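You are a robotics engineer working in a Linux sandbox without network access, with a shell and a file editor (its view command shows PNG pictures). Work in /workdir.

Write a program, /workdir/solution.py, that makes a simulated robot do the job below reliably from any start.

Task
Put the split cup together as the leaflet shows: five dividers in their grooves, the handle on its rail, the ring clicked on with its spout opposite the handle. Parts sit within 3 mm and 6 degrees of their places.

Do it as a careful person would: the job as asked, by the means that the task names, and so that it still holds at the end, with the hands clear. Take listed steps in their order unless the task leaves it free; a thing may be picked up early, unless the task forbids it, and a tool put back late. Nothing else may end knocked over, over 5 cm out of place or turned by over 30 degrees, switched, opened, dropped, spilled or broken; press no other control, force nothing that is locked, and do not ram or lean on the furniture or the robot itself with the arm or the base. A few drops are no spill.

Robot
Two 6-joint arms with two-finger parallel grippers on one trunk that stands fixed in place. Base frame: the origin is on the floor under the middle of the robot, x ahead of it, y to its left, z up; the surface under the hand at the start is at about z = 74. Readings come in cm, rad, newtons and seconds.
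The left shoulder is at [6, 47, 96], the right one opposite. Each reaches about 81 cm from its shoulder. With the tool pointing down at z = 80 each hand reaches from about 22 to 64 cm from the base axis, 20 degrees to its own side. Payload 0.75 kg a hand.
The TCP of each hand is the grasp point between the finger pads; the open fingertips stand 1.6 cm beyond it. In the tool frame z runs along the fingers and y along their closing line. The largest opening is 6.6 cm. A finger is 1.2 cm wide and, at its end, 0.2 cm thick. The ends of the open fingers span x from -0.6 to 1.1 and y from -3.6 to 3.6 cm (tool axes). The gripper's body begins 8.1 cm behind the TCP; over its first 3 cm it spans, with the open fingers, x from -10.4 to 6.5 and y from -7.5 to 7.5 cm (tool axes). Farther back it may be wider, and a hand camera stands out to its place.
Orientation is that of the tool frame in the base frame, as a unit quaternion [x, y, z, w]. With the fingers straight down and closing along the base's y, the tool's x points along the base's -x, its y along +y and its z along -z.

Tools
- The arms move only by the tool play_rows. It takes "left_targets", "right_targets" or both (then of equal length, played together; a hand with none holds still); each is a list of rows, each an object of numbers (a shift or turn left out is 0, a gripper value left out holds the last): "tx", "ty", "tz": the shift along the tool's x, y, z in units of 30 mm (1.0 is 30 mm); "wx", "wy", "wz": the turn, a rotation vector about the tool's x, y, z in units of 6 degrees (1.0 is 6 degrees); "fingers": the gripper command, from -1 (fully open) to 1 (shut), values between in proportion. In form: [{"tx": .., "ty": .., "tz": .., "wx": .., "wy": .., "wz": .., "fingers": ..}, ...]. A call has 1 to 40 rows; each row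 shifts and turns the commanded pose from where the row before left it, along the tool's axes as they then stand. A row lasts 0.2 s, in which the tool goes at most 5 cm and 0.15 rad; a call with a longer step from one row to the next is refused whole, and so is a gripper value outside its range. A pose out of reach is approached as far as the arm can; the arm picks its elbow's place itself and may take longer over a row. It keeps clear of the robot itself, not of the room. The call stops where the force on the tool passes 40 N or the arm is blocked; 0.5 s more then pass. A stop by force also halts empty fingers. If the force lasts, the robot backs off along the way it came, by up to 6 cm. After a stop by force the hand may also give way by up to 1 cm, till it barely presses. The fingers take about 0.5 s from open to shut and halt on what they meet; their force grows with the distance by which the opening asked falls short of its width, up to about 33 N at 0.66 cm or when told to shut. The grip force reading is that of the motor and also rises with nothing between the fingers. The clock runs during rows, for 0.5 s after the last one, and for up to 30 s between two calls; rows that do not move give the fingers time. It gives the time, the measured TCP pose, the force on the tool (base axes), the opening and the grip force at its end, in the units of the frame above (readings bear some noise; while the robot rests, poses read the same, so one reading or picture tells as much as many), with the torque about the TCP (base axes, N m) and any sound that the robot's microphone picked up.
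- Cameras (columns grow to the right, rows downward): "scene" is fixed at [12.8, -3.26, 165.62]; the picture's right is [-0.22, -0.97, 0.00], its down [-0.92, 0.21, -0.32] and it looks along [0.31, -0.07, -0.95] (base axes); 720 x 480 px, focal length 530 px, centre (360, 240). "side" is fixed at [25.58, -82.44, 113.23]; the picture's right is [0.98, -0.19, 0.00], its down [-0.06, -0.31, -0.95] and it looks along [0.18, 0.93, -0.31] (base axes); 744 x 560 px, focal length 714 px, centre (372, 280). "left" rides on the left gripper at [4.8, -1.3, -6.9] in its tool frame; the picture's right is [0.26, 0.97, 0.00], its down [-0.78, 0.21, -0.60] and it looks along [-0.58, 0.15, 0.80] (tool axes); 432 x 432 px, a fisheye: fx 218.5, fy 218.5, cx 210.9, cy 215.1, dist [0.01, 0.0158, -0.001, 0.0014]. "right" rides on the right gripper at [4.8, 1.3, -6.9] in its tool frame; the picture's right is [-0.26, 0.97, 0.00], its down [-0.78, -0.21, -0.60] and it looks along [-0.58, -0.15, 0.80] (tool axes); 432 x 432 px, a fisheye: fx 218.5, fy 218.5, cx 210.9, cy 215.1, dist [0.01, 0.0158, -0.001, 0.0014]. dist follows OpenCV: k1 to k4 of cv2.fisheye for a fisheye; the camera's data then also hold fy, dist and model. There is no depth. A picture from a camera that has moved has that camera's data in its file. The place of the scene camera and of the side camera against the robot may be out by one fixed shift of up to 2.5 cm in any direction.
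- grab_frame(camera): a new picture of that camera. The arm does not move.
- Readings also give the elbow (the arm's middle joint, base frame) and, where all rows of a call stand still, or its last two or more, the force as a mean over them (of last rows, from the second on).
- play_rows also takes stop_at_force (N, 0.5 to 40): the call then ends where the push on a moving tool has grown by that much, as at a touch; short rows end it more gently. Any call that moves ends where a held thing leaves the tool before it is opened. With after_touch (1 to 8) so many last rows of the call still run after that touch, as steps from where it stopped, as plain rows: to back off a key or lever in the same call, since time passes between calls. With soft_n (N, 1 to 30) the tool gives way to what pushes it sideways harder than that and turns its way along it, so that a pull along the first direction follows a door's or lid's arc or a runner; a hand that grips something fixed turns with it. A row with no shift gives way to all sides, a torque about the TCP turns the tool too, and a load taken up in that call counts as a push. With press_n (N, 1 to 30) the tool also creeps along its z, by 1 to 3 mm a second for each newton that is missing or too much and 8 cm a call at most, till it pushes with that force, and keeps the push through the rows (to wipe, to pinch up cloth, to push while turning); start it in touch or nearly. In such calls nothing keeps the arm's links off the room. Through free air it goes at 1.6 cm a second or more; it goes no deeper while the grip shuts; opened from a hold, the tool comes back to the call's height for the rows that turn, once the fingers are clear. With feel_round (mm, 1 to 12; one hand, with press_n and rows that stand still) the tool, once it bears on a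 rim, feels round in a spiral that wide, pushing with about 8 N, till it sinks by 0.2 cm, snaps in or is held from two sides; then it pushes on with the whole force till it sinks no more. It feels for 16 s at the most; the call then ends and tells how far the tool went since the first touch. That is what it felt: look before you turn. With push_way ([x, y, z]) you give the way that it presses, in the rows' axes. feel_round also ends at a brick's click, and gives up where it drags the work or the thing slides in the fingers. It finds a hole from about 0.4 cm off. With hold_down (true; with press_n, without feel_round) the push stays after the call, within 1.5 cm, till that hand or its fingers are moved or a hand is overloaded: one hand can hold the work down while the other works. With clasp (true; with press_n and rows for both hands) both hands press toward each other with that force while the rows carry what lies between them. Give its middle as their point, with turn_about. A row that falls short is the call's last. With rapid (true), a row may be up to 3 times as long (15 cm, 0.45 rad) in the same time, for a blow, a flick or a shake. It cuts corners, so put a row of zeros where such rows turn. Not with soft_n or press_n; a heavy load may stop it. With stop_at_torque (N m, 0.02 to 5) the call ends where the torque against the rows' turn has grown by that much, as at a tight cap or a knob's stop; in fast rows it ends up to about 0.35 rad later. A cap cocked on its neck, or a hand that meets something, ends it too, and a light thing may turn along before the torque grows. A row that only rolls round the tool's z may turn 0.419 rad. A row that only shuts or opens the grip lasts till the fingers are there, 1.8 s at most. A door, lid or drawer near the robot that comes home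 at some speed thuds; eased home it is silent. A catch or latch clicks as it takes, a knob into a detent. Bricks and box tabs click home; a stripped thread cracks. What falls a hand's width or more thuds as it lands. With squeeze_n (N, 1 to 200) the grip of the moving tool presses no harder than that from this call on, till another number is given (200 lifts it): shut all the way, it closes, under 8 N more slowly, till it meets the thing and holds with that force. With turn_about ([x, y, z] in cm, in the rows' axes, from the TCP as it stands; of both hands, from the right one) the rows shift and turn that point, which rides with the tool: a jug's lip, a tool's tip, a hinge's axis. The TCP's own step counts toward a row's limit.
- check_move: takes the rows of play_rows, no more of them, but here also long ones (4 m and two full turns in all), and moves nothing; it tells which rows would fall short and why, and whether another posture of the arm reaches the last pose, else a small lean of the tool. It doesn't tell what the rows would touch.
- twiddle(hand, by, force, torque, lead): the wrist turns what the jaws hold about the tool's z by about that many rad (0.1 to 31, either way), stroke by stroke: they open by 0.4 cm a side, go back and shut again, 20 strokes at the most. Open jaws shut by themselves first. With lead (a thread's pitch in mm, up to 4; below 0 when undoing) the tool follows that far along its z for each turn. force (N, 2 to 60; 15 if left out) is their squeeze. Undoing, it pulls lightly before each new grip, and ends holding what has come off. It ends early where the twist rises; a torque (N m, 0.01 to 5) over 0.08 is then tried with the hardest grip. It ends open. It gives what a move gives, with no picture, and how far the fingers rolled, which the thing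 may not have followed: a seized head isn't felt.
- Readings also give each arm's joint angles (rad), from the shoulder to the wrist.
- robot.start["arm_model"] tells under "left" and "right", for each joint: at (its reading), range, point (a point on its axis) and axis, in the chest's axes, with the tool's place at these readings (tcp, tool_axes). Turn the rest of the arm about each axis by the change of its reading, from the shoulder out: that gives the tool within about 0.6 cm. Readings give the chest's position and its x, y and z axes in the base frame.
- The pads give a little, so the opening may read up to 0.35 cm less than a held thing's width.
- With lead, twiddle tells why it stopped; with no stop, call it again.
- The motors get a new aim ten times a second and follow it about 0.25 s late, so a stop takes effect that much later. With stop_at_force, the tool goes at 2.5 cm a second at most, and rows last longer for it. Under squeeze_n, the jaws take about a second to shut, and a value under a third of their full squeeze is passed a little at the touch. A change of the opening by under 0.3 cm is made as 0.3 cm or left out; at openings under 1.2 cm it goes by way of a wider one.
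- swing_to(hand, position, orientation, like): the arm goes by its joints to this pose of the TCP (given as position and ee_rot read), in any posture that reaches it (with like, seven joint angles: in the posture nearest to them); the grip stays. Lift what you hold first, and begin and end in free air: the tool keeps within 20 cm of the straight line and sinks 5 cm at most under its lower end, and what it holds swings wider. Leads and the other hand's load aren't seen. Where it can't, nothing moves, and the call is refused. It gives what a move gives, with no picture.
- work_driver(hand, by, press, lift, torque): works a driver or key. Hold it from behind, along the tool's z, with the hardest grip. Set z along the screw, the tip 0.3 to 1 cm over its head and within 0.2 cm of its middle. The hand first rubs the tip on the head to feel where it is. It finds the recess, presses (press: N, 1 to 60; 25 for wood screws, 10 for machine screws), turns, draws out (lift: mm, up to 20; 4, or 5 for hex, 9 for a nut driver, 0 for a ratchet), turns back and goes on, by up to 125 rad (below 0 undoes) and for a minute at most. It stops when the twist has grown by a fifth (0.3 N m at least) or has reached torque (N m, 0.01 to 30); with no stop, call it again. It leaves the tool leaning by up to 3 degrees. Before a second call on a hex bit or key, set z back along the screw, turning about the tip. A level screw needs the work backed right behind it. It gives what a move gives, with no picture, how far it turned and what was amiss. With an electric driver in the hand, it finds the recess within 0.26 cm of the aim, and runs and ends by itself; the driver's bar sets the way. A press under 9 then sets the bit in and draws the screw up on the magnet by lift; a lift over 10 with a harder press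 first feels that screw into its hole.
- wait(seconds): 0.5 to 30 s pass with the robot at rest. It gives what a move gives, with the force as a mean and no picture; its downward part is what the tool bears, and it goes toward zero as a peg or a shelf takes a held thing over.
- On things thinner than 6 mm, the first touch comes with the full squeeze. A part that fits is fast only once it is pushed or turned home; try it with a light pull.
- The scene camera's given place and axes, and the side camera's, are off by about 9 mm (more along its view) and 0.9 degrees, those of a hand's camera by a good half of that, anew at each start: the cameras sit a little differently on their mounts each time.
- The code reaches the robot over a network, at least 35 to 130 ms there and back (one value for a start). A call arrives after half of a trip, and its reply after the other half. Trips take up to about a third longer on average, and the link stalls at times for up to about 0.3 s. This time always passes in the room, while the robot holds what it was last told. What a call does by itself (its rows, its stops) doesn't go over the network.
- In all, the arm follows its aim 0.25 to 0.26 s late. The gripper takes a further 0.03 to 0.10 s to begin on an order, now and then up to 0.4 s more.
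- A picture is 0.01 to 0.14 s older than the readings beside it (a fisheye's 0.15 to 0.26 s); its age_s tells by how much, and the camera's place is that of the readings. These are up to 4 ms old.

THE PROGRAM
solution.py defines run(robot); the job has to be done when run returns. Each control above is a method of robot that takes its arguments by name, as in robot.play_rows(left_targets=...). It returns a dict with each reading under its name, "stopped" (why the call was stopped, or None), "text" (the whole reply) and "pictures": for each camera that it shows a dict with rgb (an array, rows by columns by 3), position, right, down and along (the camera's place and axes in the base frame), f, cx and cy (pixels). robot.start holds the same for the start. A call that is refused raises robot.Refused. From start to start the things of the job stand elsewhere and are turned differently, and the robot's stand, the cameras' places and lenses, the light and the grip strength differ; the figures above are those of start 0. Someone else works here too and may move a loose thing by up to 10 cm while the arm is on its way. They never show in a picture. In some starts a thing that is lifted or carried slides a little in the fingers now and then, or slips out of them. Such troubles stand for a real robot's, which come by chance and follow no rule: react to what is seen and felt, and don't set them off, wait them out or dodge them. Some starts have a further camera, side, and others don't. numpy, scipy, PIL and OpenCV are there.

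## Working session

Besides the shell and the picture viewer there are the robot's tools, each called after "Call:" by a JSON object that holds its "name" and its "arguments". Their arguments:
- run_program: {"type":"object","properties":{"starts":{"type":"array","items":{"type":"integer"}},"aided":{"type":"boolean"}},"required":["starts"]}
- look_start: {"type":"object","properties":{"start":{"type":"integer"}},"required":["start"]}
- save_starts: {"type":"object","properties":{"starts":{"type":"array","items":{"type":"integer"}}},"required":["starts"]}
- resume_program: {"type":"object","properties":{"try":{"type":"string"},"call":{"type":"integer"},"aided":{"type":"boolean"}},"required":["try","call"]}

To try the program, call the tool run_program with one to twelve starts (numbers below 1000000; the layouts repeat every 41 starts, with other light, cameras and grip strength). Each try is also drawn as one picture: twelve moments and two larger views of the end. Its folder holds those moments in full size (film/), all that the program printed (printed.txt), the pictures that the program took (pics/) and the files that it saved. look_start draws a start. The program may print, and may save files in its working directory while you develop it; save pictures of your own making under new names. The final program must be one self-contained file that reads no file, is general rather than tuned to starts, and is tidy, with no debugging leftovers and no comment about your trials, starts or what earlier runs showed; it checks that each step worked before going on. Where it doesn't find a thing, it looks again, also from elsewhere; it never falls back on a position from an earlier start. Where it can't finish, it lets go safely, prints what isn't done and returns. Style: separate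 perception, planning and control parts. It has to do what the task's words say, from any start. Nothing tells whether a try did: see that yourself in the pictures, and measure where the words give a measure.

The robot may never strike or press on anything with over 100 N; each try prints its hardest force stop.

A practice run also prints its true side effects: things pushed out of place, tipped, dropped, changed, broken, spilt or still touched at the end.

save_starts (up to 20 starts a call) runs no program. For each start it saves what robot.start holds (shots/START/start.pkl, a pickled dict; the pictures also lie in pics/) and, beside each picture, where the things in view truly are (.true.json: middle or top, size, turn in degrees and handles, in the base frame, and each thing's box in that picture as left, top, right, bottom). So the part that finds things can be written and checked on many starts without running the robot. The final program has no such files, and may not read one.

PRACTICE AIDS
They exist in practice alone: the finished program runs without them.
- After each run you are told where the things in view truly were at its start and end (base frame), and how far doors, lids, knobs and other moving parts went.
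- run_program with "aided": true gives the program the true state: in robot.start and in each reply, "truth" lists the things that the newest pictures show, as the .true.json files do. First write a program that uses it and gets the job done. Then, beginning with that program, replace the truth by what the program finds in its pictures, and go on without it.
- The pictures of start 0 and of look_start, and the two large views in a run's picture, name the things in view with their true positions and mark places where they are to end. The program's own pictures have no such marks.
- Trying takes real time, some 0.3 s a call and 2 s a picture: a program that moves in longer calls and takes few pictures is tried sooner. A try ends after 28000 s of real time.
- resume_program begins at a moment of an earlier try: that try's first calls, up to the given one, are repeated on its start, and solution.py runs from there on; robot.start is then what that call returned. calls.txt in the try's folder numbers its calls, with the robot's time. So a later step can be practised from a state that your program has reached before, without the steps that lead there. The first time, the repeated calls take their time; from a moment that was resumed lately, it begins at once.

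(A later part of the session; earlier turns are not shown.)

```bash
cd /workdir; mkdir -p dev view; cat > dev/tab.py <<'E'
import json,pickle,glob,numpy as np
for s in range(40):
    t=json.load(open(f'shots/{s}/pics/000_scene.true.json'))
    st=pickle.load(open(f'shots/{s}/start.pkl','rb'))
    print('== start',s,list(st['pictures']),'L',st['left_position'],'R',st['right_position'],'scene',st['pictures']['scene']['position'],st['pictures']['scene']['f'], 'chest',st['chest position'])
    for th in t['things']:
        if 'divider' in th['name'] and 'rack' not in th['name']: 
            if s>3: continue
        print('   ',th['name'],th['centre'],th['size'],th['yaw'],th['tilt'],th['foot_top_z'])
E
python3 dev/tab.py
```

```text
== start 0 ['scene', 'right', 'left', 'side'] L [33.5, 11.3, 104.64] R [37.92, -17.23, 97.87] scene [ 12.8   -3.26 165.62] 529.6 chest [-0.0, -0.01, 95.99]
    split cup [35.2, -11.7, 78.2] [11.5, 10.2, 8.5] -19.0 0 [74.0, 82.5]
    blue divider [38.4, 7.7, 78.5] [9.5, 0.2, 7.9] -112.0 2 [74.6, 82.5]
    yellow divider [46.3, 4.4, 78.5] [8.8, 0.2, 7.9] -112.0 2 [74.6, 82.5]
    yellow divider [30.8, 10.8, 78.5] [8.8, 0.2, 7.9] -112.0 2 [74.6, 82.5]
    red divider [34.5, 9.3, 78.5] [6.6, 0.2, 7.9] -112.0 2 [74.6, 82.5]
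    red divider [42.3, 6.1, 78.5] [6.6, 0.2, 7.9] -112.0 2 [74.6, 82.5]
    cup handle [47.2, -7.8, 76.9] [5.0, 2.4, 5.8] 14.0 0 [74.0, 79.8]
    spout ring [42.1, -28.7, 75.3] [12.8, 10.9, 2.7] 179.0 0 [74.0, 76.7]
    divider rack [38.5, 7.7, 75.1] [6.0, 21.0, 2.2] -112.0 0 [74.0, 76.2]
    split cup leaflet [70.7, -7.2, 87.3] [42.0, 19.3, 26.5] -70.0 0 [74.0, 100.5]
== start 1 ['scene', 'right', 'left', 'side'] L [34.5, 7.73, 103.63] R [30.29, -18.26, 106.8] scene [ 24.2  -34.74 173.17] 461.9 chest [-0.0, -0.0, 96.02]
    split cup [45.5, -14.7, 78.2] [11.5, 10.2, 8.5] 155.0 0 [74.0, 82.5]
    blue divider [46.2, 15.6, 78.5] [9.5, 0.2, 7.9] -81.0 2 [74.6, 82.5]
    yellow divider [54.7, 16.9, 78.5] [8.8, 0.2, 7.9] -81.0 2 [74.6, 82.5]
    yellow divider [38.1, 14.3, 78.5] [8.8, 0.2, 7.9] -81.0 2 [74.6, 82.5]
    red divider [42.1, 14.9, 78.5] [6.6, 0.2, 7.9] -81.0 2 [74.6, 82.5]
    red divider [50.4, 16.2, 78.5] [6.6, 0.2, 7.9] -81.0 2 [74.6, 82.5]
    cup handle [29.8, -32.3, 76.9] [5.0, 2.4, 5.8] 26.0 0 [74.0, 79.8]
    spout ring [55.4, -32.6, 75.3] [12.8, 10.9, 2.7] 0.0 0 [74.0, 76.7]
    divider rack [46.3, 15.6, 75.1] [6.0, 21.0, 2.2] -81.0 0 [74.0, 76.2]
== start 2 ['scene', 'right', 'left', 'side'] L [35.87, 27.39, 101.32] R [28.59, -3.38, 104.89] scene [ 35.22   6.66 174.99] 497.3 chest [-0.01, -0.0, 96.02]
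    split cup [50.2, 5.1, 78.2] [11.5, 10.2, 8.5] 23.0 0 [74.0, 82.5]
    blue divider [52.4, 20.3, 78.5] [9.5, 0.2, 7.9] -92.0 2 [74.6, 82.5]
    yellow divider [61.0, 20.0, 78.5] [8.8, 0.2, 7.9] -92.0 2 [74.6, 82.5]
    yellow divider [44.2, 20.7, 78.5] [8.8, 0.2, 7.9] -92.0 2 [74.6, 82.5]
    red divider [48.2, 20.5, 78.5] [6.6, 0.2, 7.9] -92.0 2 [74.6, 82.5]
    red divider [56.6, 20.2, 78.5] [6.6, 0.2, 7.9] -92.0 2 [74.6, 82.5]
    cup handle [38.1, -1.6, 76.9] [5.0, 2.4, 5.8] 159.0 0 [74.0, 79.8]
    spout ring [44.6, -15.7, 75.3] [12.8, 10.9, 2.7] -67.0 0 [74.0, 76.7]
    divider rack [52.5, 20.3, 75.1] [6.0, 21.0, 2.2] -92.0 0 [74.0, 76.2]
    red painting [37.6, 60.0, 74.8] [7.0, 5.0, 1.6] -96.0 0 [74.0, 75.6]
    purple painting [50.6, 60.0, 74.8] [7.0, 5.0, 1.6] -82.0 0 [74.0, 75.6]
== start 3 ['scene', 'right', 'left', 'side'] L [41.71, 41.53, 109.42] R [28.69, -2.36, 104.49] scene [ 18.15   8.99 173.6 ] 491.6 chest [0.0, 0.01, 95.99]
    split cup [38.9, 3.4, 78.2] [11.5, 10.2, 8.5] 37.0 0 [74.0, 82.5]
    blue divider [30.5, 24.9, 78.5] [9.5, 0.2, 7.9] -63.0 2 [74.6, 82.5]
    yellow divider [38.2, 28.7, 78.5] [8.8, 0.2, 7.9] -63.0 2 [74.6, 82.5]
    yellow divider [23.2, 21.2, 78.5] [8.8, 0.2, 7.9] -63.0 2 [74.6, 82.5]
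    red divider [26.7, 23.0, 78.5] [6.6, 0.2, 7.9] -63.0 2 [74.6, 82.5]
    red divider [34.2, 26.8, 78.5] [6.6, 0.2, 7.9] -63.0 2 [74.6, 82.5]
    cup handle [51.3, 15.4, 76.9] [5.0, 2.4, 5.8] 139.0 0 [74.0, 79.8]
    spout ring [37.6, -14.8, 75.3] [12.8, 10.9, 2.7] 163.0 0 [74.0, 76.7]
    purple painting [40.6, 60.0, 74.8] [7.0, 5.0, 1.6] -82.0 0 [74.0, 75.6]
    divider rack [30.6, 24.9, 75.1] [6.0, 21.0, 2.2] -63.0 0 [74.0, 76.2]
    red painting [27.6, 60.0, 74.8] [7.0, 5.0, 1.6] -96.0 0 [74.0, 75.6]
    split cup leaflet [67.9, 3.5, 87.3] [42.0, 19.3, 26.5] -86.0 0 [74.0, 100.5]
== start 4 ['scene', 'right', 'left', 'side'] L [41.85, 29.15, 103.84] R [34.74, -5.29, 97.64] scene [  2.79   0.37 172.56] 576.0 chest [-0.0, 0.01, 96.01]
    split cup [39.2, 2.1, 78.2] [11.5, 10.2, 8.5] -121.0 0 [74.0, 82.5]
    cup handle [26.7, -9.7, 76.9] [5.0, 2.4, 5.8] -109.0 0 [74.0, 79.8]
    spout ring [30.7, -26.6, 75.3] [12.8, 10.9, 2.7] 149.0 0 [74.0, 76.7]
    divider rack [29.3, 23.4, 75.1] [6.0, 21.0, 2.2] -123.0 0 [74.0, 76.2]
    split cup leaflet [62.8, 0.9, 87.3] [42.0, 19.3, 26.5] -97.0 0 [74.0, 100.5]
    purple painting [40.6, 60.0, 74.8] [7.0, 5.0, 1.6] -82.0 0 [74.0, 75.6]
    orange squeeze bottle [78.1, 37.0, 81.9] [5.0, 5.0, 15.8] -90.0 0 [74.0, 89.8]
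    red painting [27.6, 60.0, 74.8] [7.0, 5.0, 1.6] -96.0 0 [74.0, 75.6]
    teal squeeze bottle [76.6, 44.5, 81.9] [5.0, 5.0, 15.8] -90.0 0 [74.0, 89.8]
== start 5 ['scene', 'right', 'left', 'side'] L [38.01, 34.32, 108.67] R [34.73, -5.9, 103.53] scene [ 10.96  15.61 166.53] 530.2 chest [0.02, 0.01, 96.0]
    split cup [30.9, -0.3, 78.2] [11.5, 10.2, 8.5] -120.0 0 [74.0, 82.5]
    cup handle [46.3, 1.8, 76.9] [5.0, 2.4, 5.8] -110.0 0 [74.0, 79.8]
    spout ring [31.1, -21.7, 75.3] [12.8, 10.9, 2.7] -14.0 0 [74.0, 76.7]
    divider rack [38.7, 26.1, 75.1] [6.0, 21.0, 2.2] -102.0 0 [74.0, 76.2]
    split cup leaflet [70.5, 5.2, 87.3] [42.0, 19.3, 26.5] -70.0 0 [74.0, 100.5]
== start 6 ['scene', 'right', 'left', 'side'] L [26.87, 10.84, 107.39] R [32.34, -14.15, 105.31] scene [ 25.77 -11.05 176.66] 417.3 chest [-0.01, 0.01, 96.01]
    split cup [46.7, -10.8, 78.2] [11.5, 10.2, 8.5] 69.0 0 [74.0, 82.5]
    cup handle [29.7, -15.2, 76.9] [5.0, 2.4, 5.8] 46.0 0 [74.0, 79.8]
    spout ring [40.2, -33.3, 75.3] [12.8, 10.9, 2.7] 145.0 0 [74.0, 76.7]
    divider rack [38.8, 12.6, 75.1] [6.0, 21.0, 2.2] -72.0 0 [74.0, 76.2]
    split cup leaflet [71.0, -20.9, 87.3] [42.0, 19.3, 26.5] -83.0 0 [74.0, 100.5]
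== start 7 ['scene', 'right', 'left', 'side'] L [37.59, 18.27, 101.06] R [33.19, -11.87, 97.84] scene [ 15.75 -11.43 171.46] 489.7 chest [-0.01, -0.01, 95.99]
    split cup [47.7, -5.2, 78.2] [11.5, 10.2, 8.5] 154.0 0 [74.0, 82.5]
    cup handle [28.7, -18.6, 76.9] [5.0, 2.4, 5.8] -177.0 0 [74.0, 79.8]
    spout ring [41.1, -22.9, 75.3] [12.8, 10.9, 2.7] -161.0 0 [74.0, 76.7]
    divider rack [43.9, 18.6, 75.1] [6.0, 21.0, 2.2] -106.0 0 [74.0, 76.2]
    split cup leaflet [69.7, 1.1, 87.3] [42.0, 19.3, 26.5] -99.0 0 [74.0, 100.5]
== start 8 ['scene', 'right', 'left', 'side'] L [33.5, 11.15, 103.69] R [36.58, -20.12, 100.74] scene [ 25.72 -26.73 169.28] 659.4 chest [-0.01, 0.03, 96.0]
    split cup [35.5, -0.7, 78.2] [11.5, 10.2, 8.5] -170.0 0 [74.0, 82.5]
    cup handle [60.2, -27.0, 76.9] [5.0, 2.4, 5.8] -88.0 0 [74.0, 79.8]
    spout ring [48.7, -17.1, 75.3] [12.8, 10.9, 2.7] -126.0 0 [74.0, 76.7]
    divider rack [41.5, 13.1, 75.1] [6.0, 21.0, 2.2] -82.0 0 [74.0, 76.2]
== start 9 ['scene', 'right', 'left', 'side'] L [33.92, 9.97, 97.73] R [35.79, -21.59, 102.88] scene [  8.64 -15.25 174.88] 519.7 chest [0.01, 0.01, 96.0]
    split cup [42.2, -9.1, 78.2] [11.5, 10.2, 8.5] 43.0 0 [74.0, 82.5]
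    cup handle [28.8, -29.3, 76.9] [5.0, 2.4, 5.8] -133.0 0 [74.0, 79.8]
    spout ring [41.0, -35.6, 75.3] [12.8, 10.9, 2.7] -116.0 0 [74.0, 76.7]
    divider rack [35.9, 7.2, 75.1] [6.0, 21.0, 2.2] -75.0 0 [74.0, 76.2]
    split cup leaflet [67.1, -1.1, 87.3] [42.0, 19.3, 26.5] -93.0 0 [74.0, 100.5]
    red painting [32.6, 45.0, 74.8] [7.0, 5.0, 1.6] -96.0 0 [74.0, 75.6]
    purple painting [45.6, 45.0, 74.8] [7.0, 5.0, 1.6] -82.0 0 [74.0, 75.6]
== start 10 ['scene', 'right', 'left', 'side'] L [33.1, 12.34, 100.12] R [43.56, -33.51, 101.66] scene [ 14.25 -16.55 170.97] 497.4 chest [0.01, -0.01, 95.98]
    split cup [30.9, -9.9, 78.2] [11.5, 10.2, 8.5] -133.0 0 [74.0, 82.5]
    cup handle [26.7, -26.8, 76.9] [5.0, 2.4, 5.8] -44.0 0 [74.0, 79.8]
    spout ring [39.1, -26.9, 75.3] [12.8, 10.9, 2.7] 73.0 0 [74.0, 76.7]
    divider rack [37.9, 11.0, 75.1] [6.0, 21.0, 2.2] -109.0 0 [74.0, 76.2]
    split cup leaflet [64.0, -14.1, 87.3] [42.0, 19.3, 26.5] -86.0 0 [74.0, 100.5]
    red painting [32.6, 45.0, 74.8] [7.0, 5.0, 1.6] -96.0 0 [74.0, 75.6]
    purple painting [45.6, 45.0, 74.8] [7.0, 5.0, 1.6] -82.0 0 [74.0, 75.6]
== start 11 ['scene', 'right', 'left', 'side'] L [37.73, 27.5, 100.11] R [28.44, -4.83, 105.09] scene [ 27.02 -22.73 167.44] 577.6 chest [-0.0, 0.0, 96.01]
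    split cup [52.7, 5.8, 78.2] [11.5, 10.2, 8.5] 110.0 0 [74.0, 82.5]
    cup handle [40.6, -10.1, 76.9] [5.0, 2.4, 5.8] 20.0 0 [74.0, 79.8]
    spout ring [56.2, -17.4, 75.3] [12.8, 10.9, 2.7] -127.0 0 [74.0, 76.7]
    divider rack [53.7, 26.8, 75.1] [6.0, 21.0, 2.2] -98.0 0 [74.0, 76.2]
    red painting [42.6, 60.0, 74.8] [7.0, 5.0, 1.6] -96.0 0 [74.0, 75.6]
    purple painting [55.6, 60.0, 74.8] [7.0, 5.0, 1.6] -82.0 0 [74.0, 75.6]
== start 12 ['scene', 'right', 'left', 'side'] L [42.08, 26.21, 100.5] R [33.47, -11.1, 97.77] scene [  4.09  12.98 172.82] 498.8 chest [-0.02, 0.01, 96.0]
    split cup [31.1, -8.3, 78.2] [11.5, 10.2, 8.5] 175.0 0 [74.0, 82.5]
    cup handle [35.8, 2.9, 76.9] [5.0, 2.4, 5.8] 137.0 0 [74.0, 79.8]
    spout ring [45.4, -8.9, 75.3] [12.8, 10.9, 2.7] 89.0 0 [74.0, 76.7]
    divider rack [32.0, 20.0, 75.1] [6.0, 21.0, 2.2] -74.0 0 [74.0, 76.2]
    split cup leaflet [68.5, -14.9, 87.3] [42.0, 19.3, 26.5] -82.0 0 [74.0, 100.5]
    purple painting [40.6, 55.0, 74.8] [7.0, 5.0, 1.6] -82.0 0 [74.0, 75.6]
    red painting [27.6, 55.0, 74.8] [7.0, 5.0, 1.6] -96.0 0 [74.0, 75.6]
    orange squeeze bottle [78.1, 32.0, 81.9] [5.0, 5.0, 15.8] -90.0 0 [74.0, 89.8]
    teal squeeze bottle [76.6, 39.5, 81.9] [5.0, 5.0, 15.8] -90.0 0 [74.0, 89.8]
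== start 13 ['scene', 'right', 'left', 'side'] L [36.42, 31.89, 108.41] R [28.44, -4.54, 106.39] scene [ 13.06  16.   163.75] 582.0 chest [-0.01, 0.0, 95.99]
    split cup [45.4, 7.7, 78.2] [11.5, 10.2, 8.5] 85.0 0 [74.0, 82.5]
    cup handle [35.1, 9.3, 76.9] [5.0, 2.4, 5.8] -82.0 0 [74.0, 79.8]
    spout ring [33.6, -9.4, 75.3] [12.8, 10.9, 2.7] 36.0 0 [74.0, 76.7]
    divider rack [45.0, 25.2, 75.1] [6.0, 21.0, 2.2] -94.0 0 [74.0, 76.2]
== start 14 ['scene', 'right', 'left', 'side'] L [35.14, 22.66, 102.13] R [34.48, -7.37, 103.51] scene [  1.95 -24.34 170.05] 659.4 chest [0.01, -0.01, 95.99]
    split cup [42.6, -2.7, 78.2] [11.5, 10.2, 8.5] 141.0 0 [74.0, 82.5]
    cup handle [24.8, 9.7, 76.9] [5.0, 2.4, 5.8] -38.0 0 [74.0, 79.8]
    spout ring [43.9, -30.2, 75.3] [12.8, 10.9, 2.7] 175.0 0 [74.0, 76.7]
    divider rack [40.3, 16.1, 75.1] [6.0, 21.0, 2.2] -72.0 0 [74.0, 76.2]
    split cup leaflet [66.0, 0.6, 87.3] [42.0, 19.3, 26.5] -89.0 0 [74.0, 100.5]
    red painting [32.6, 50.0, 74.8] [7.0, 5.0, 1.6] -96.0 0 [74.0, 75.6]
    purple painting [45.6, 50.0, 74.8] [7.0, 5.0, 1.6] -82.0 0 [74.0, 75.6]
== start 15 ['scene', 'right', 'left', 'side'] L [34.14, 8.95, 97.73] R [36.09, -21.07, 105.63] scene [  0.63   5.42 168.3 ] 438.6 chest [-0.01, 0.01, 96.01]
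    split cup [45.7, -7.6, 78.2] [11.5, 10.2, 8.5] -117.0 0 [74.0, 82.5]
    cup handle [27.1, -32.5, 76.9] [5.0, 2.4, 5.8] 143.0 0 [74.0, 79.8]
    spout ring [26.1, -15.6, 75.3] [12.8, 10.9, 2.7] 94.0 0 [74.0, 76.7]
    divider rack [29.4, 15.3, 75.1] [6.0, 21.0, 2.2] -113.0 0 [74.0, 76.2]
    split cup leaflet [71.4, -8.9, 87.3] [42.0, 19.3, 26.5] -89.0 0 [74.0, 100.5]
== start 16 ['scene', 'right', 'left', 'side'] L [42.01, 36.4, 107.02] R [34.82, -4.76, 97.65] scene [ 10.52   2.4  169.44] 597.3 chest [0.01, -0.01, 96.01]
    split cup [36.0, 6.5, 78.2] [11.5, 10.2, 8.5] 118.0 0 [74.0, 82.5]
    cup handle [35.6, -7.8, 76.9] [5.0, 2.4, 5.8] -49.0 0 [74.0, 79.8]
    spout ring [30.0, -23.9, 75.3] [12.8, 10.9, 2.7] 87.0 0 [74.0, 76.7]
    divider rack [35.8, 26.9, 75.1] [6.0, 21.0, 2.2] -70.0 0 [74.0, 76.2]
    split cup leaflet [68.0, 8.9, 87.3] [42.0, 19.3, 26.5] -81.0 0 [74.0, 100.5]
    purple painting [40.6, 60.0, 74.8] [7.0, 5.0, 1.6] -82.0 0 [74.0, 75.6]
    red painting [27.6, 60.0, 74.8] [7.0, 5.0, 1.6] -96.0 0 [74.0, 75.6]
    teal squeeze bottle [76.6, 44.5, 81.9] [5.0, 5.0, 15.8] -90.0 0 [74.0, 89.8]
== start 17 ['scene', 'right', 'left', 'side'] L [36.38, 33.93, 107.65] R [28.53, 2.86, 97.57] scene [ 16.14   9.91 174.23] 461.1 chest [-0.02, -0.02, 95.99]
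    split cup [26.8, 3.9, 78.2] [11.5, 10.2, 8.5] -89.0 0 [74.0, 82.5]
    cup handle [40.0, 9.6, 76.9] [5.0, 2.4, 5.8] 120.0 0 [74.0, 79.8]
    spout ring [45.4, -13.4, 75.3] [12.8, 10.9, 2.7] 79.0 0 [74.0, 76.7]
    divider rack [39.6, 30.2, 75.1] [6.0, 21.0, 2.2] -60.0 0 [74.0, 76.2]
    split cup leaflet [67.7, 12.9, 87.3] [42.0, 19.3, 26.5] -84.0 0 [74.0, 100.5]
== start 18 ['scene', 'right', 'left', 'side'] L [33.29, 11.91, 102.54] R [32.17, -14.55, 103.72] scene [ 35.56 -24.07 171.48] 475.9 chest [0.01, -0.01, 96.01]
    split cup [41.3, -15.9, 78.2] [11.5, 10.2, 8.5] 84.0 0 [74.0, 82.5]
    cup handle [39.5, -3.2, 76.9] [5.0, 2.4, 5.8] -77.0 0 [74.0, 79.8]
    spout ring [32.9, -34.2, 75.3] [12.8, 10.9, 2.7] 137.0 0 [74.0, 76.7]
    divider rack [34.6, 11.0, 75.1] [6.0, 21.0, 2.2] -101.0 0 [74.0, 76.2]
    split cup leaflet [67.1, -7.7, 87.3] [42.0, 19.3, 26.5] -92.0 0 [74.0, 100.5]
    red painting [27.6, 45.0, 74.8] [7.0, 5.0, 1.6] -96.0 0 [74.0, 75.6]
    purple painting [40.6, 45.0, 74.8] [7.0, 5.0, 1.6] -82.0 0 [74.0, 75.6]
== start 19 ['scene', 'right', 'left', 'side'] L [33.35, 11.65, 99.8] R [25.89, -13.01, 108.28] scene [ 16.04  39.15 202.2 ] 659.4 chest [-0.01, -0.02, 95.99]
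    split cup [45.0, -6.8, 78.2] [11.5, 10.2, 8.5] -63.0 0 [74.0, 82.5]
    cup handle [27.4, -28.0, 76.9] [5.0, 2.4, 5.8] -110.0 0 [74.0, 79.8]
    spout ring [47.0, -27.5, 75.3] [12.8, 10.9, 2.7] -12.0 0 [74.0, 76.7]
    divider rack [38.0, 15.4, 75.1] [6.0, 21.0, 2.2] -128.0 0 [74.0, 76.2]
    split cup leaflet [71.0, 1.6, 87.3] [42.0, 19.3, 26.5] -106.0 0 [74.0, 100.5]
== start 20 ['scene', 'right', 'left', 'side'] L [26.7, 11.27, 106.12] R [36.18, -20.84, 102.32] scene [  4.55 -24.98 171.74] 658.4 chest [0.01, 0.01, 95.99]
    split cup [45.6, -17.2, 78.2] [11.5, 10.2, 8.5] -41.0 0 [74.0, 82.5]
    cup handle [28.2, -7.1, 76.9] [5.0, 2.4, 5.8] 110.0 0 [74.0, 79.8]
    spout ring [33.6, -38.3, 75.3] [12.8, 10.9, 2.7] 14.0 0 [74.0, 76.7]
    divider rack [31.6, 15.1, 75.1] [6.0, 21.0, 2.2] -104.0 0 [74.0, 76.2]
    split cup leaflet [67.0, -17.6, 87.3] [42.0, 19.3, 26.5] -95.0 0 [74.0, 100.5]
== start 21 ['scene', 'right', 'left', 'side'] L [33.9, 9.83, 97.8] R [32.53, -13.73, 104.81] scene [  6.69 -16.75 167.73] 542.7 chest [0.0, 0.0, 96.01]
    split cup [24.5, -4.5, 78.2] [11.5, 10.2, 8.5] -84.0 0 [74.0, 82.5]
    cup handle [40.0, -14.6, 76.9] [5.0, 2.4, 5.8] 131.0 0 [74.0, 79.8]
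    spout ring [41.1, -26.2, 75.3] [12.8, 10.9, 2.7] -160.0 0 [74.0, 76.7]
    divider rack [42.6, 7.2, 75.1] [6.0, 21.0, 2.2] -94.0 0 [74.0, 76.2]
    split cup leaflet [66.6, -11.8, 87.3] [42.0, 19.3, 26.5] -93.0 0 [74.0, 100.5]
== start 22 ['scene', 'right', 'left', 'side'] L [39.74, 26.46, 103.61] R [27.02, -10.28, 108.6] scene [ 48.14  -3.09 175.35] 448.0 chest [-0.0, -0.0, 95.99]
    split cup [31.6, -3.7, 78.2] [11.5, 10.2, 8.5] 81.0 0 [74.0, 82.5]
    cup handle [33.2, -17.9, 76.9] [5.0, 2.4, 5.8] 60.0 0 [74.0, 79.8]
    spout ring [47.4, -12.3, 75.3] [12.8, 10.9, 2.7] -109.0 0 [74.0, 76.7]
    divider rack [41.0, 24.1, 75.1] [6.0, 21.0, 2.2] -54.0 0 [74.0, 76.2]
== start 23 ['scene', 'right', 'left', 'side'] L [34.22, 24.09, 109.18] R [33.9, -9.57, 103.72] scene [-16.22  -2.87 198.27] 659.4 chest [0.01, 0.01, 96.0]
    split cup [25.7, 3.3, 78.2] [11.5, 10.2, 8.5] -20.0 0 [74.0, 82.5]
    cup handle [33.3, -9.3, 76.9] [5.0, 2.4, 5.8] 88.0 0 [74.0, 79.8]
    spout ring [35.0, -26.3, 75.3] [12.8, 10.9, 2.7] 175.0 0 [74.0, 76.7]
    divider rack [37.3, 20.0, 75.1] [6.0, 21.0, 2.2] -115.0 0 [74.0, 76.2]
    split cup leaflet [64.8, -8.3, 87.3] [42.0, 19.3, 26.5] -95.0 0 [74.0, 100.5]
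== start 24 ['scene', 'right', 'left', 'side'] L [36.92, 19.63, 102.36] R [31.9, -15.21, 102.18] scene [ 25.75 -19.59 165.42] 655.0 chest [-0.0, -0.0, 95.99]
    split cup [41.1, -3.9, 78.2] [11.5, 10.2, 8.5] 132.0 0 [74.0, 82.5]
    cup handle [57.0, -7.2, 76.9] [5.0, 2.4, 5.8] -75.0 0 [74.0, 79.8]
    spout ring [35.5, -23.8, 75.3] [12.8, 10.9, 2.7] 89.0 0 [74.0, 76.7]
    divider rack [48.0, 15.0, 75.1] [6.0, 21.0, 2.2] -122.0 0 [74.0, 76.2]
    red painting [32.6, 50.0, 74.8] [7.0, 5.0, 1.6] -96.0 0 [74.0, 75.6]
    purple painting [45.6, 50.0, 74.8] [7.0, 5.0, 1.6] -82.0 0 [74.0, 75.6]
== start 25 ['scene', 'right', 'left', 'side'] L [45.34, 35.19, 99.93] R [27.87, -7.45, 105.56] scene [-15.94   0.76 203.94] 659.4 chest [-0.01, -0.0, 96.0]
    split cup [42.3, 0.8, 78.2] [11.5, 10.2, 8.5] -86.0 0 [74.0, 82.5]
    cup handle [24.8, -5.5, 76.9] [5.0, 2.4, 5.8] 174.0 0 [74.0, 79.8]
    spout ring [40.2, -23.7, 75.3] [12.8, 10.9, 2.7] -143.0 0 [74.0, 76.7]
    divider rack [29.9, 20.7, 75.1] [6.0, 21.0, 2.2] -116.0 0 [74.0, 76.2]
    purple painting [40.6, 55.0, 74.8] [7.0, 5.0, 1.6] -82.0 0 [74.0, 75.6]
    red painting [27.6, 55.0, 74.8] [7.0, 5.0, 1.6] -96.0 0 [74.0, 75.6]
    teal squeeze bottle [76.6, 39.5, 81.9] [5.0, 5.0, 15.8] -90.0 0 [74.0, 89.8]
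    orange squeeze bottle [78.1, 32.0, 81.9] [5.0, 5.0, 15.8] -90.0 0 [74.0, 89.8]
== start 26 ['scene', 'right', 'left', 'side'] L [28.27, 6.0, 105.84] R [34.41, -23.73, 107.27] scene [ 27.02  18.31 171.7 ] 649.9 chest [-0.0, 0.0, 95.99]
    split cup [46.5, -18.0, 78.2] [11.5, 10.2, 8.5] -166.0 0 [74.0, 82.5]
    cup handle [30.5, -30.3, 76.9] [5.0, 2.4, 5.8] 126.0 0 [74.0, 79.8]
    spout ring [44.9, -35.9, 75.3] [12.8, 10.9, 2.7] -67.0 0 [74.0, 76.7]
    divider rack [43.9, 9.5, 75.1] [6.0, 21.0, 2.2] -57.0 0 [74.0, 76.2]
== start 27 ['scene', 'right', 'left', 'side'] L [37.91, 17.5, 97.81] R [31.82, -15.34, 101.43] scene [ 22.79  -6.45 174.13] 600.2 chest [-0.0, -0.0, 96.01]
    split cup [48.0, -7.1, 78.2] [11.5, 10.2, 8.5] -54.0 0 [74.0, 82.5]
    cup handle [40.1, -27.1, 76.9] [5.0, 2.4, 5.8] 40.0 0 [74.0, 79.8]
    spout ring [51.6, -25.9, 75.3] [12.8, 10.9, 2.7] -3.0 0 [74.0, 76.7]
    divider rack [48.6, 15.0, 75.1] [6.0, 21.0, 2.2] -80.0 0 [74.0, 76.2]
    red painting [37.6, 50.0, 74.8] [7.0, 5.0, 1.6] -96.0 0 [74.0, 75.6]
    purple painting [50.6, 50.0, 74.8] [7.0, 5.0, 1.6] -82.0 0 [74.0, 75.6]
== start 28 ['scene', 'right', 'left', 'side'] L [26.94, 10.63, 107.31] R [31.12, -16.7, 107.75] scene [ 51.18  -9.1  175.29] 553.1 chest [0.01, -0.01, 96.0]
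    split cup [28.0, -9.9, 78.2] [11.5, 10.2, 8.5] -110.0 0 [74.0, 82.5]
    cup handle [45.2, -17.7, 76.9] [5.0, 2.4, 5.8] 56.0 0 [74.0, 79.8]
    spout ring [33.4, -29.9, 75.3] [12.8, 10.9, 2.7] 68.0 0 [74.0, 76.7]
    divider rack [33.7, 11.0, 75.1] [6.0, 21.0, 2.2] -101.0 0 [74.0, 76.2]
== start 29 ['scene', 'right', 'left', 'side'] L [26.46, 11.87, 107.23] R [32.17, -14.55, 104.26] scene [ -5.46 -11.34 202.01] 659.4 chest [-0.0, 0.02, 95.99]
    split cup [39.7, -12.7, 78.2] [11.5, 10.2, 8.5] -59.0 0 [74.0, 82.5]
    cup handle [45.9, 0.2, 76.9] [5.0, 2.4, 5.8] -122.0 0 [74.0, 79.8]
    spout ring [28.1, -31.4, 75.3] [12.8, 10.9, 2.7] 173.0 0 [74.0, 76.7]
    divider rack [35.1, 11.1, 75.1] [6.0, 21.0, 2.2] -101.0 0 [74.0, 76.2]
    split cup leaflet [67.3, -18.3, 87.3] [42.0, 19.3, 26.5] -89.0 0 [74.0, 100.5]
== start 30 ['scene', 'right', 'left', 'side'] L [33.84, 10.29, 103.86] R [31.47, -16.21, 106.64] scene [ 26.65 -10.24 170.92] 513.8 chest [-0.0, -0.02, 96.02]
    split cup [53.6, -12.9, 78.2] [11.5, 10.2, 8.5] 84.0 0 [74.0, 82.5]
    cup handle [37.3, -8.1, 76.9] [5.0, 2.4, 5.8] -21.0 0 [74.0, 79.8]
    spout ring [47.7, -33.1, 75.3] [12.8, 10.9, 2.7] 80.0 0 [74.0, 76.7]
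    divider rack [49.5, 9.5, 75.1] [6.0, 21.0, 2.2] -118.0 0 [74.0, 76.2]
== start 31 ['scene', 'right', 'left', 'side'] L [42.07, 37.61, 108.84] R [35.11, 0.08, 97.57] scene [ -1.46  -1.26 209.33] 659.4 chest [-0.01, -0.02, 96.0]
    split cup [47.8, 11.3, 78.2] [11.5, 10.2, 8.5] 3.0 0 [74.0, 82.5]
    cup handle [34.3, -9.2, 76.9] [5.0, 2.4, 5.8] 30.0 0 [74.0, 79.8]
    spout ring [48.4, -6.7, 75.3] [12.8, 10.9, 2.7] 165.0 0 [74.0, 76.7]
    divider rack [32.1, 25.5, 75.1] [6.0, 21.0, 2.2] -82.0 0 [74.0, 76.2]
    split cup leaflet [74.4, -3.1, 87.3] [42.0, 19.3, 26.5] -86.0 0 [74.0, 100.5]
    purple painting [45.6, 65.0, 74.8] [7.0, 5.0, 1.6] -82.0 0 [74.0, 75.6]
    red painting [32.6, 65.0, 74.8] [7.0, 5.0, 1.6] -96.0 0 [74.0, 75.6]
== start 32 ['scene', 'right', 'left', 'side'] L [43.39, 28.51, 102.13] R [34.39, -7.39, 97.7] scene [ 44.33   3.38 174.71] 556.6 chest [-0.01, 0.01, 96.01]
    split cup [33.2, 2.7, 78.2] [11.5, 10.2, 8.5] 88.0 0 [74.0, 82.5]
    cup handle [48.8, -0.3, 76.9] [5.0, 2.4, 5.8] -130.0 0 [74.0, 79.8]
    spout ring [45.5, -27.4, 75.3] [12.8, 10.9, 2.7] -146.0 0 [74.0, 76.7]
    divider rack [39.5, 20.1, 75.1] [6.0, 21.0, 2.2] -102.0 0 [74.0, 76.2]
    purple painting [45.6, 55.0, 74.8] [7.0, 5.0, 1.6] -82.0 0 [74.0, 75.6]
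    red painting [32.6, 55.0, 74.8] [7.0, 5.0, 1.6] -96.0 0 [74.0, 75.6]
    split cup leaflet [73.2, -14.7, 87.3] [42.0, 19.3, 26.5] -100.0 0 [74.0, 100.5]
== start 33 ['scene', 'right', 'left', 'side'] L [33.13, 12.32, 104.92] R [38.12, -16.71, 97.84] scene [ -7.96  -4.37 206.44] 659.4 chest [-0.01, -0.02, 96.0]
    split cup [40.6, -6.2, 78.2] [11.5, 10.2, 8.5] -167.0 0 [74.0, 82.5]
    cup handle [22.8, -13.2, 76.9] [5.0, 2.4, 5.8] 38.0 0 [74.0, 79.8]
    spout ring [29.7, -39.2, 75.3] [12.8, 10.9, 2.7] 29.0 0 [74.0, 76.7]
    divider rack [29.9, 11.2, 75.1] [6.0, 21.0, 2.2] -79.0 0 [74.0, 76.2]
    split cup leaflet [65.4, -24.0, 87.3] [42.0, 19.3, 26.5] -79.0 0 [74.0, 100.5]
    red painting [27.6, 45.0, 74.8] [7.0, 5.0, 1.6] -96.0 0 [74.0, 75.6]
== start 34 ['scene', 'right', 'left', 'side'] L [37.2, 18.97, 100.34] R [33.73, -10.35, 97.82] scene [ 16.65 -12.13 176.51] 423.2 chest [-0.0, -0.02, 96.01]
    split cup [37.6, 3.4, 78.2] [11.5, 10.2, 8.5] -157.0 0 [74.0, 82.5]
    cup handle [25.3, -27.1, 76.9] [5.0, 2.4, 5.8] 41.0 0 [74.0, 79.8]
    spout ring [41.7, -20.1, 75.3] [12.8, 10.9, 2.7] 9.0 0 [74.0, 76.7]
    divider rack [44.9, 20.2, 75.1] [6.0, 21.0, 2.2] -70.0 0 [74.0, 76.2]
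    split cup leaflet [73.2, -0.8, 87.3] [42.0, 19.3, 26.5] -83.0 0 [74.0, 100.5]
    red painting [32.6, 55.0, 74.8] [7.0, 5.0, 1.6] -96.0 0 [74.0, 75.6]
== start 35 ['scene', 'right', 'left', 'side'] L [32.21, 14.69, 100.02] R [31.67, -15.7, 106.28] scene [ 21.41 -22.51 172.42] 659.4 chest [0.01, -0.0, 96.02]
    split cup [49.8, -6.0, 78.2] [11.5, 10.2, 8.5] -178.0 0 [74.0, 82.5]
    cup handle [59.4, -19.8, 76.9] [5.0, 2.4, 5.8] 169.0 0 [74.0, 79.8]
    spout ring [38.8, -29.0, 75.3] [12.8, 10.9, 2.7] 126.0 0 [74.0, 76.7]
    divider rack [40.5, 8.3, 75.1] [6.0, 21.0, 2.2] -62.0 0 [74.0, 76.2]
    red painting [37.6, 45.0, 74.8] [7.0, 5.0, 1.6] -96.0 0 [74.0, 75.6]
    purple painting [50.6, 45.0, 74.8] [7.0, 5.0, 1.6] -82.0 0 [74.0, 75.6]
== start 36 ['scene', 'right', 'left', 'side'] L [33.61, 10.76, 97.76] R [31.86, -15.28, 103.85] scene [ 62.87   3.2  170.93] 537.8 chest [-0.0, -0.0, 95.99]
    split cup [32.1, -7.3, 78.2] [11.5, 10.2, 8.5] -99.0 0 [74.0, 82.5]
    cup handle [34.4, -31.8, 76.9] [5.0, 2.4, 5.8] -25.0 0 [74.0, 79.8]
    spout ring [48.5, -13.7, 75.3] [12.8, 10.9, 2.7] -3.0 0 [74.0, 76.7]
    divider rack [46.0, 13.3, 75.1] [6.0, 21.0, 2.2] -118.0 0 [74.0, 76.2]
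== start 37 ['scene', 'right', 'left', 'side'] L [45.23, 38.25, 104.04] R [34.65, -5.82, 97.68] scene [ 29.28  11.13 171.18] 534.2 chest [0.0, -0.0, 95.99]
    split cup [37.3, 5.1, 78.2] [11.5, 10.2, 8.5] -138.0 0 [74.0, 82.5]
    cup handle [51.5, -0.5, 76.9] [5.0, 2.4, 5.8] -39.0 0 [74.0, 79.8]
    spout ring [31.6, -18.1, 75.3] [12.8, 10.9, 2.7] -109.0 0 [74.0, 76.7]
    divider rack [42.0, 24.2, 75.1] [6.0, 21.0, 2.2] -82.0 0 [74.0, 76.2]
    purple painting [40.6, 60.0, 74.8] [7.0, 5.0, 1.6] -82.0 0 [74.0, 75.6]
    teal squeeze bottle [76.6, 44.5, 81.9] [5.0, 5.0, 15.8] -90.0 0 [74.0, 89.8]
    red painting [27.6, 60.0, 74.8] [7.0, 5.0, 1.6] -96.0 0 [74.0, 75.6]
    orange squeeze bottle [78.1, 37.0, 81.9] [5.0, 5.0, 15.8] -90.0 0 [74.0, 89.8]
    split cup leaflet [70.4, 9.9, 87.3] [42.0, 19.3, 26.5] -95.0 0 [74.0, 100.5]
== start 38 ['scene', 'right', 'left', 'side'] L [36.41, 20.64, 104.98] R [25.96, -12.79, 109.0] scene [ 28.46   1.94 173.65] 514.2 chest [-0.01, 0.01, 96.01]
    split cup [39.4, -10.1, 78.2] [11.5, 10.2, 8.5] -180.0 0 [74.0, 82.5]
    cup handle [60.1, 13.9, 76.9] [5.0, 2.4, 5.8] -167.0 0 [74.0, 79.8]
    spout ring [58.6, -21.8, 75.3] [12.8, 10.9, 2.7] -144.0 0 [74.0, 76.7]
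    divider rack [42.4, 6.4, 75.1] [6.0, 21.0, 2.2] -75.0 0 [74.0, 76.2]
== start 39 ['scene', 'right', 'left', 'side'] L [26.95, 10.66, 108.32] R [33.43, -11.11, 102.4] scene [ 57.79 -11.92 179.35] 490.7 chest [-0.01, 0.02, 96.0]
    split cup [41.9, -8.6, 78.2] [11.5, 10.2, 8.5] -121.0 0 [74.0, 82.5]
    cup handle [58.5, -5.5, 76.9] [5.0, 2.4, 5.8] 68.0 0 [74.0, 79.8]
    spout ring [47.4, -29.3, 75.3] [12.8, 10.9, 2.7] 11.0 0 [74.0, 76.7]
    divider rack [39.1, 11.3, 75.1] [6.0, 21.0, 2.2] -86.0 0 [74.0, 76.2]
```

```bash
cd /workdir; cat > dev/crop.py <<'E'
import sys
from PIL import Image
p,x0,y0,x1,y1,k,o=sys.argv[1],*map(int,sys.argv[2:7]),sys.argv[7]
im=Image.open(p).convert('RGB').crop((x0,y0,x1,y1)); im=im.resize((im.width*k,im.height*k),Image.BICUBIC); im.save(o)
E
python3 dev/crop.py shots/0/pics/000_side.png 250 240 530 540 4 view/a.png; python3 dev/crop.py shots/0/pics/000_side.png 440 120 744 480 3 view/b.png;  python3 dev/crop.py shots/0/pics/000_scene.png 200 170 510 360 4 view/c.png
```

```text
(no output)
```

View /workdir/view/a.png

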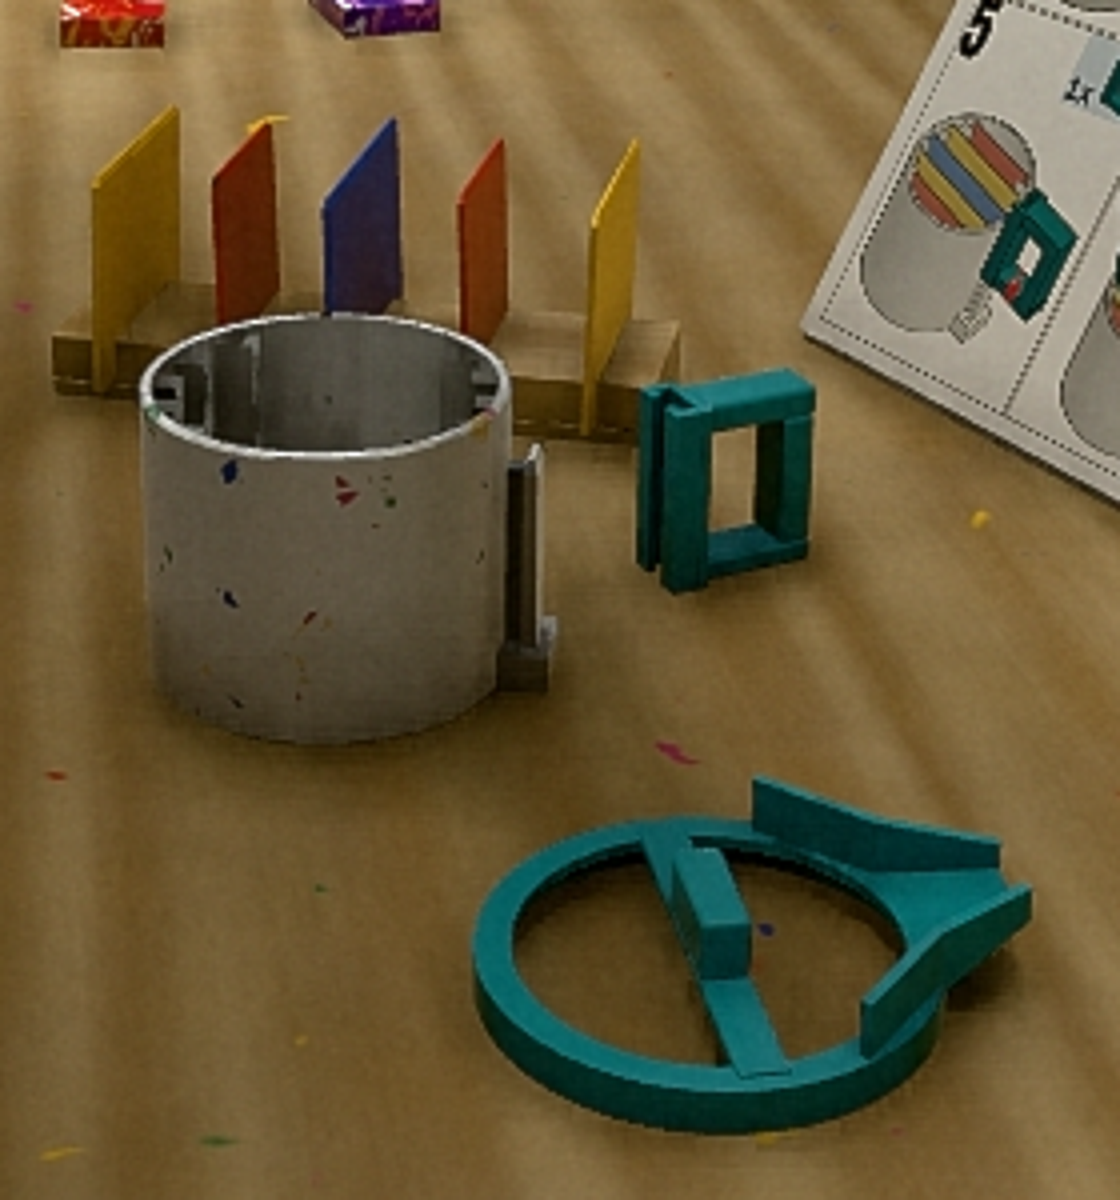

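View /workdir/view/b.png

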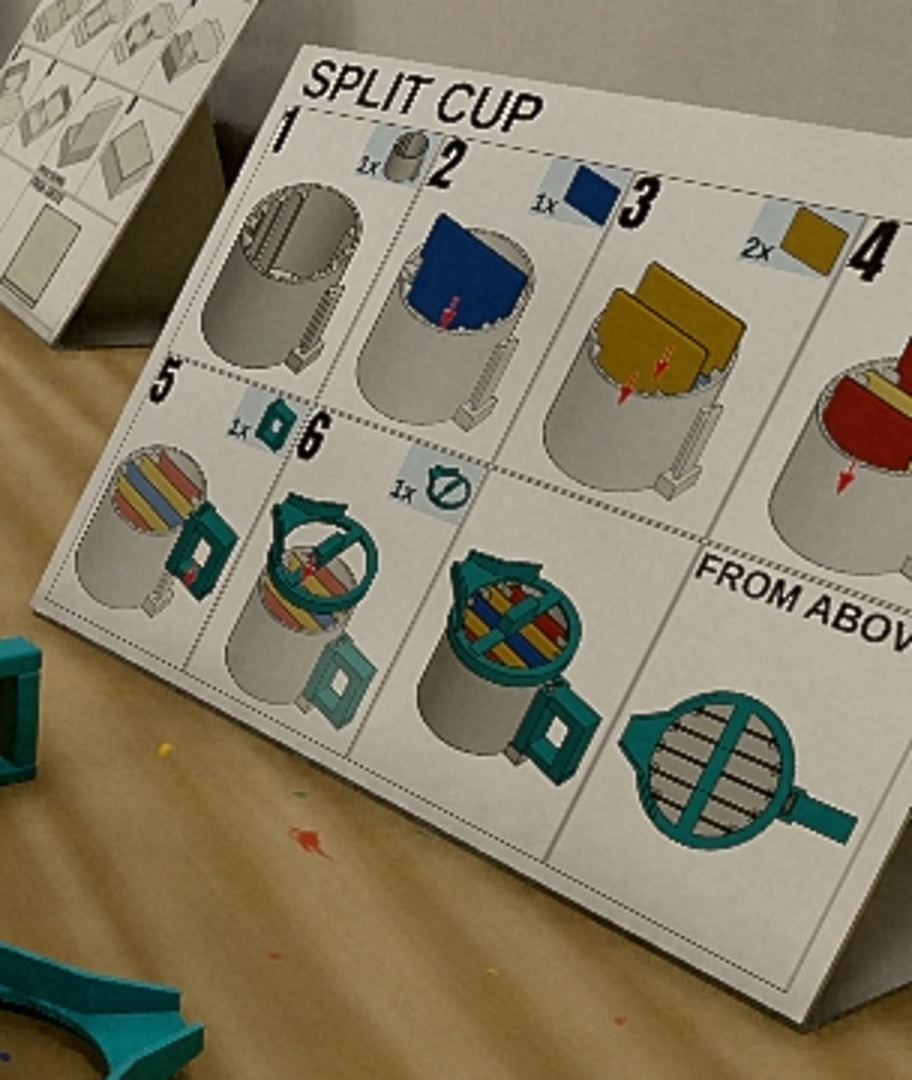

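View /workdir/view/c.png

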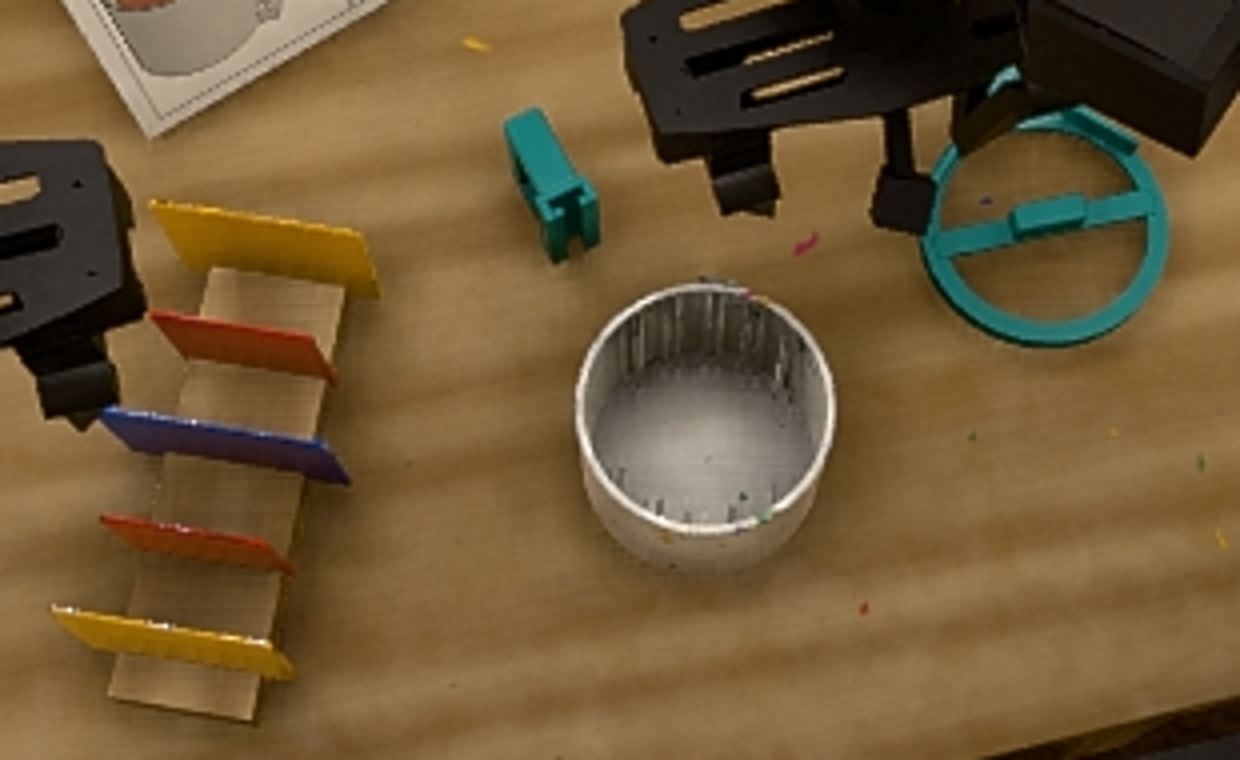

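```bash
cd /workdir; cat > solution.py <<'E'
import numpy as np, pickle, time, os
from scipy.spatial.transform import Rotation as Rot

def pose(r, h):
    return np.array(r[h+'_position']), Rot.from_quat(r[h+'_ee_rot'])

def run(robot):
    print(os.getcwd(), os.cpu_count(), [a for a in dir(robot) if not a.startswith('_')])
    r = robot.start
    print(r.get('truth'))
    log=[]
    def show(tag, r):
        print(tag, r['t'], r['right_position'], r['right_ee_rot'], r['right_ft_force'], r['right_finger_gap'], r['stopped'], list(r.get('pictures',{})))
    t=time.time()
    r = robot.play_rows(right_targets=[{}]); show('zero', r); print(r['text']); print(list(r)); print(time.time()-t)
    for i in range(3):
        r = robot.play_rows(right_targets=[{}]); show('zero', r)
    for i in range(4):
        r = robot.play_rows(right_targets=[{'tz':-0.5},{'tz':-0.5}]); show('up3', r)
    for i in range(8):
        r = robot.play_rows(right_targets=[{'tx':0.1/3}]); show('x+1mm', r)
    for i in range(8):
        r = robot.play_rows(right_targets=[{'tx':-0.1/3}]); show('x-1mm', r)
    for i in range(8):
        r = robot.play_rows(right_targets=[{'ty':0.1/3}]); show('y+1mm', r)
    for i in range(8):
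        r = robot.play_rows(right_targets=[{'ty':-0.1/3}]); show('y-1mm', r)
    for i in range(8):
        r = robot.play_rows(right_targets=[{'tz':0.1/3}]); show('z+1mm', r)
    for i in range(8):
        r = robot.play_rows(right_targets=[{'tz':-0.1/3}]); show('z-1mm', r)
    for i in range(6):
        r = robot.play_rows(right_targets=[{'wz':0.5/6}]); show('wz+.5', r)
    for i in range(6):
        r = robot.play_rows(right_targets=[{'wz':-0.5/6}]); show('wz-.5', r)
    t=time.time()
    r = robot.grab_frame(camera='right'); print(list(r), r['text'], time.time()-t)
    r = robot.wait(seconds=1); show('wait', r)
    r = robot.check_move(right_targets=[{'tx':-10}]); print(r['text'], list(r))
    r = robot.check_move(right_targets=[{'tx':-1}]); print(r['text'], list(r))
    t=time.process_time(); a=np.random.rand(1000,1000); a@a; print('cpu',time.process_time()-t)
E
```

```text
(no output)
```

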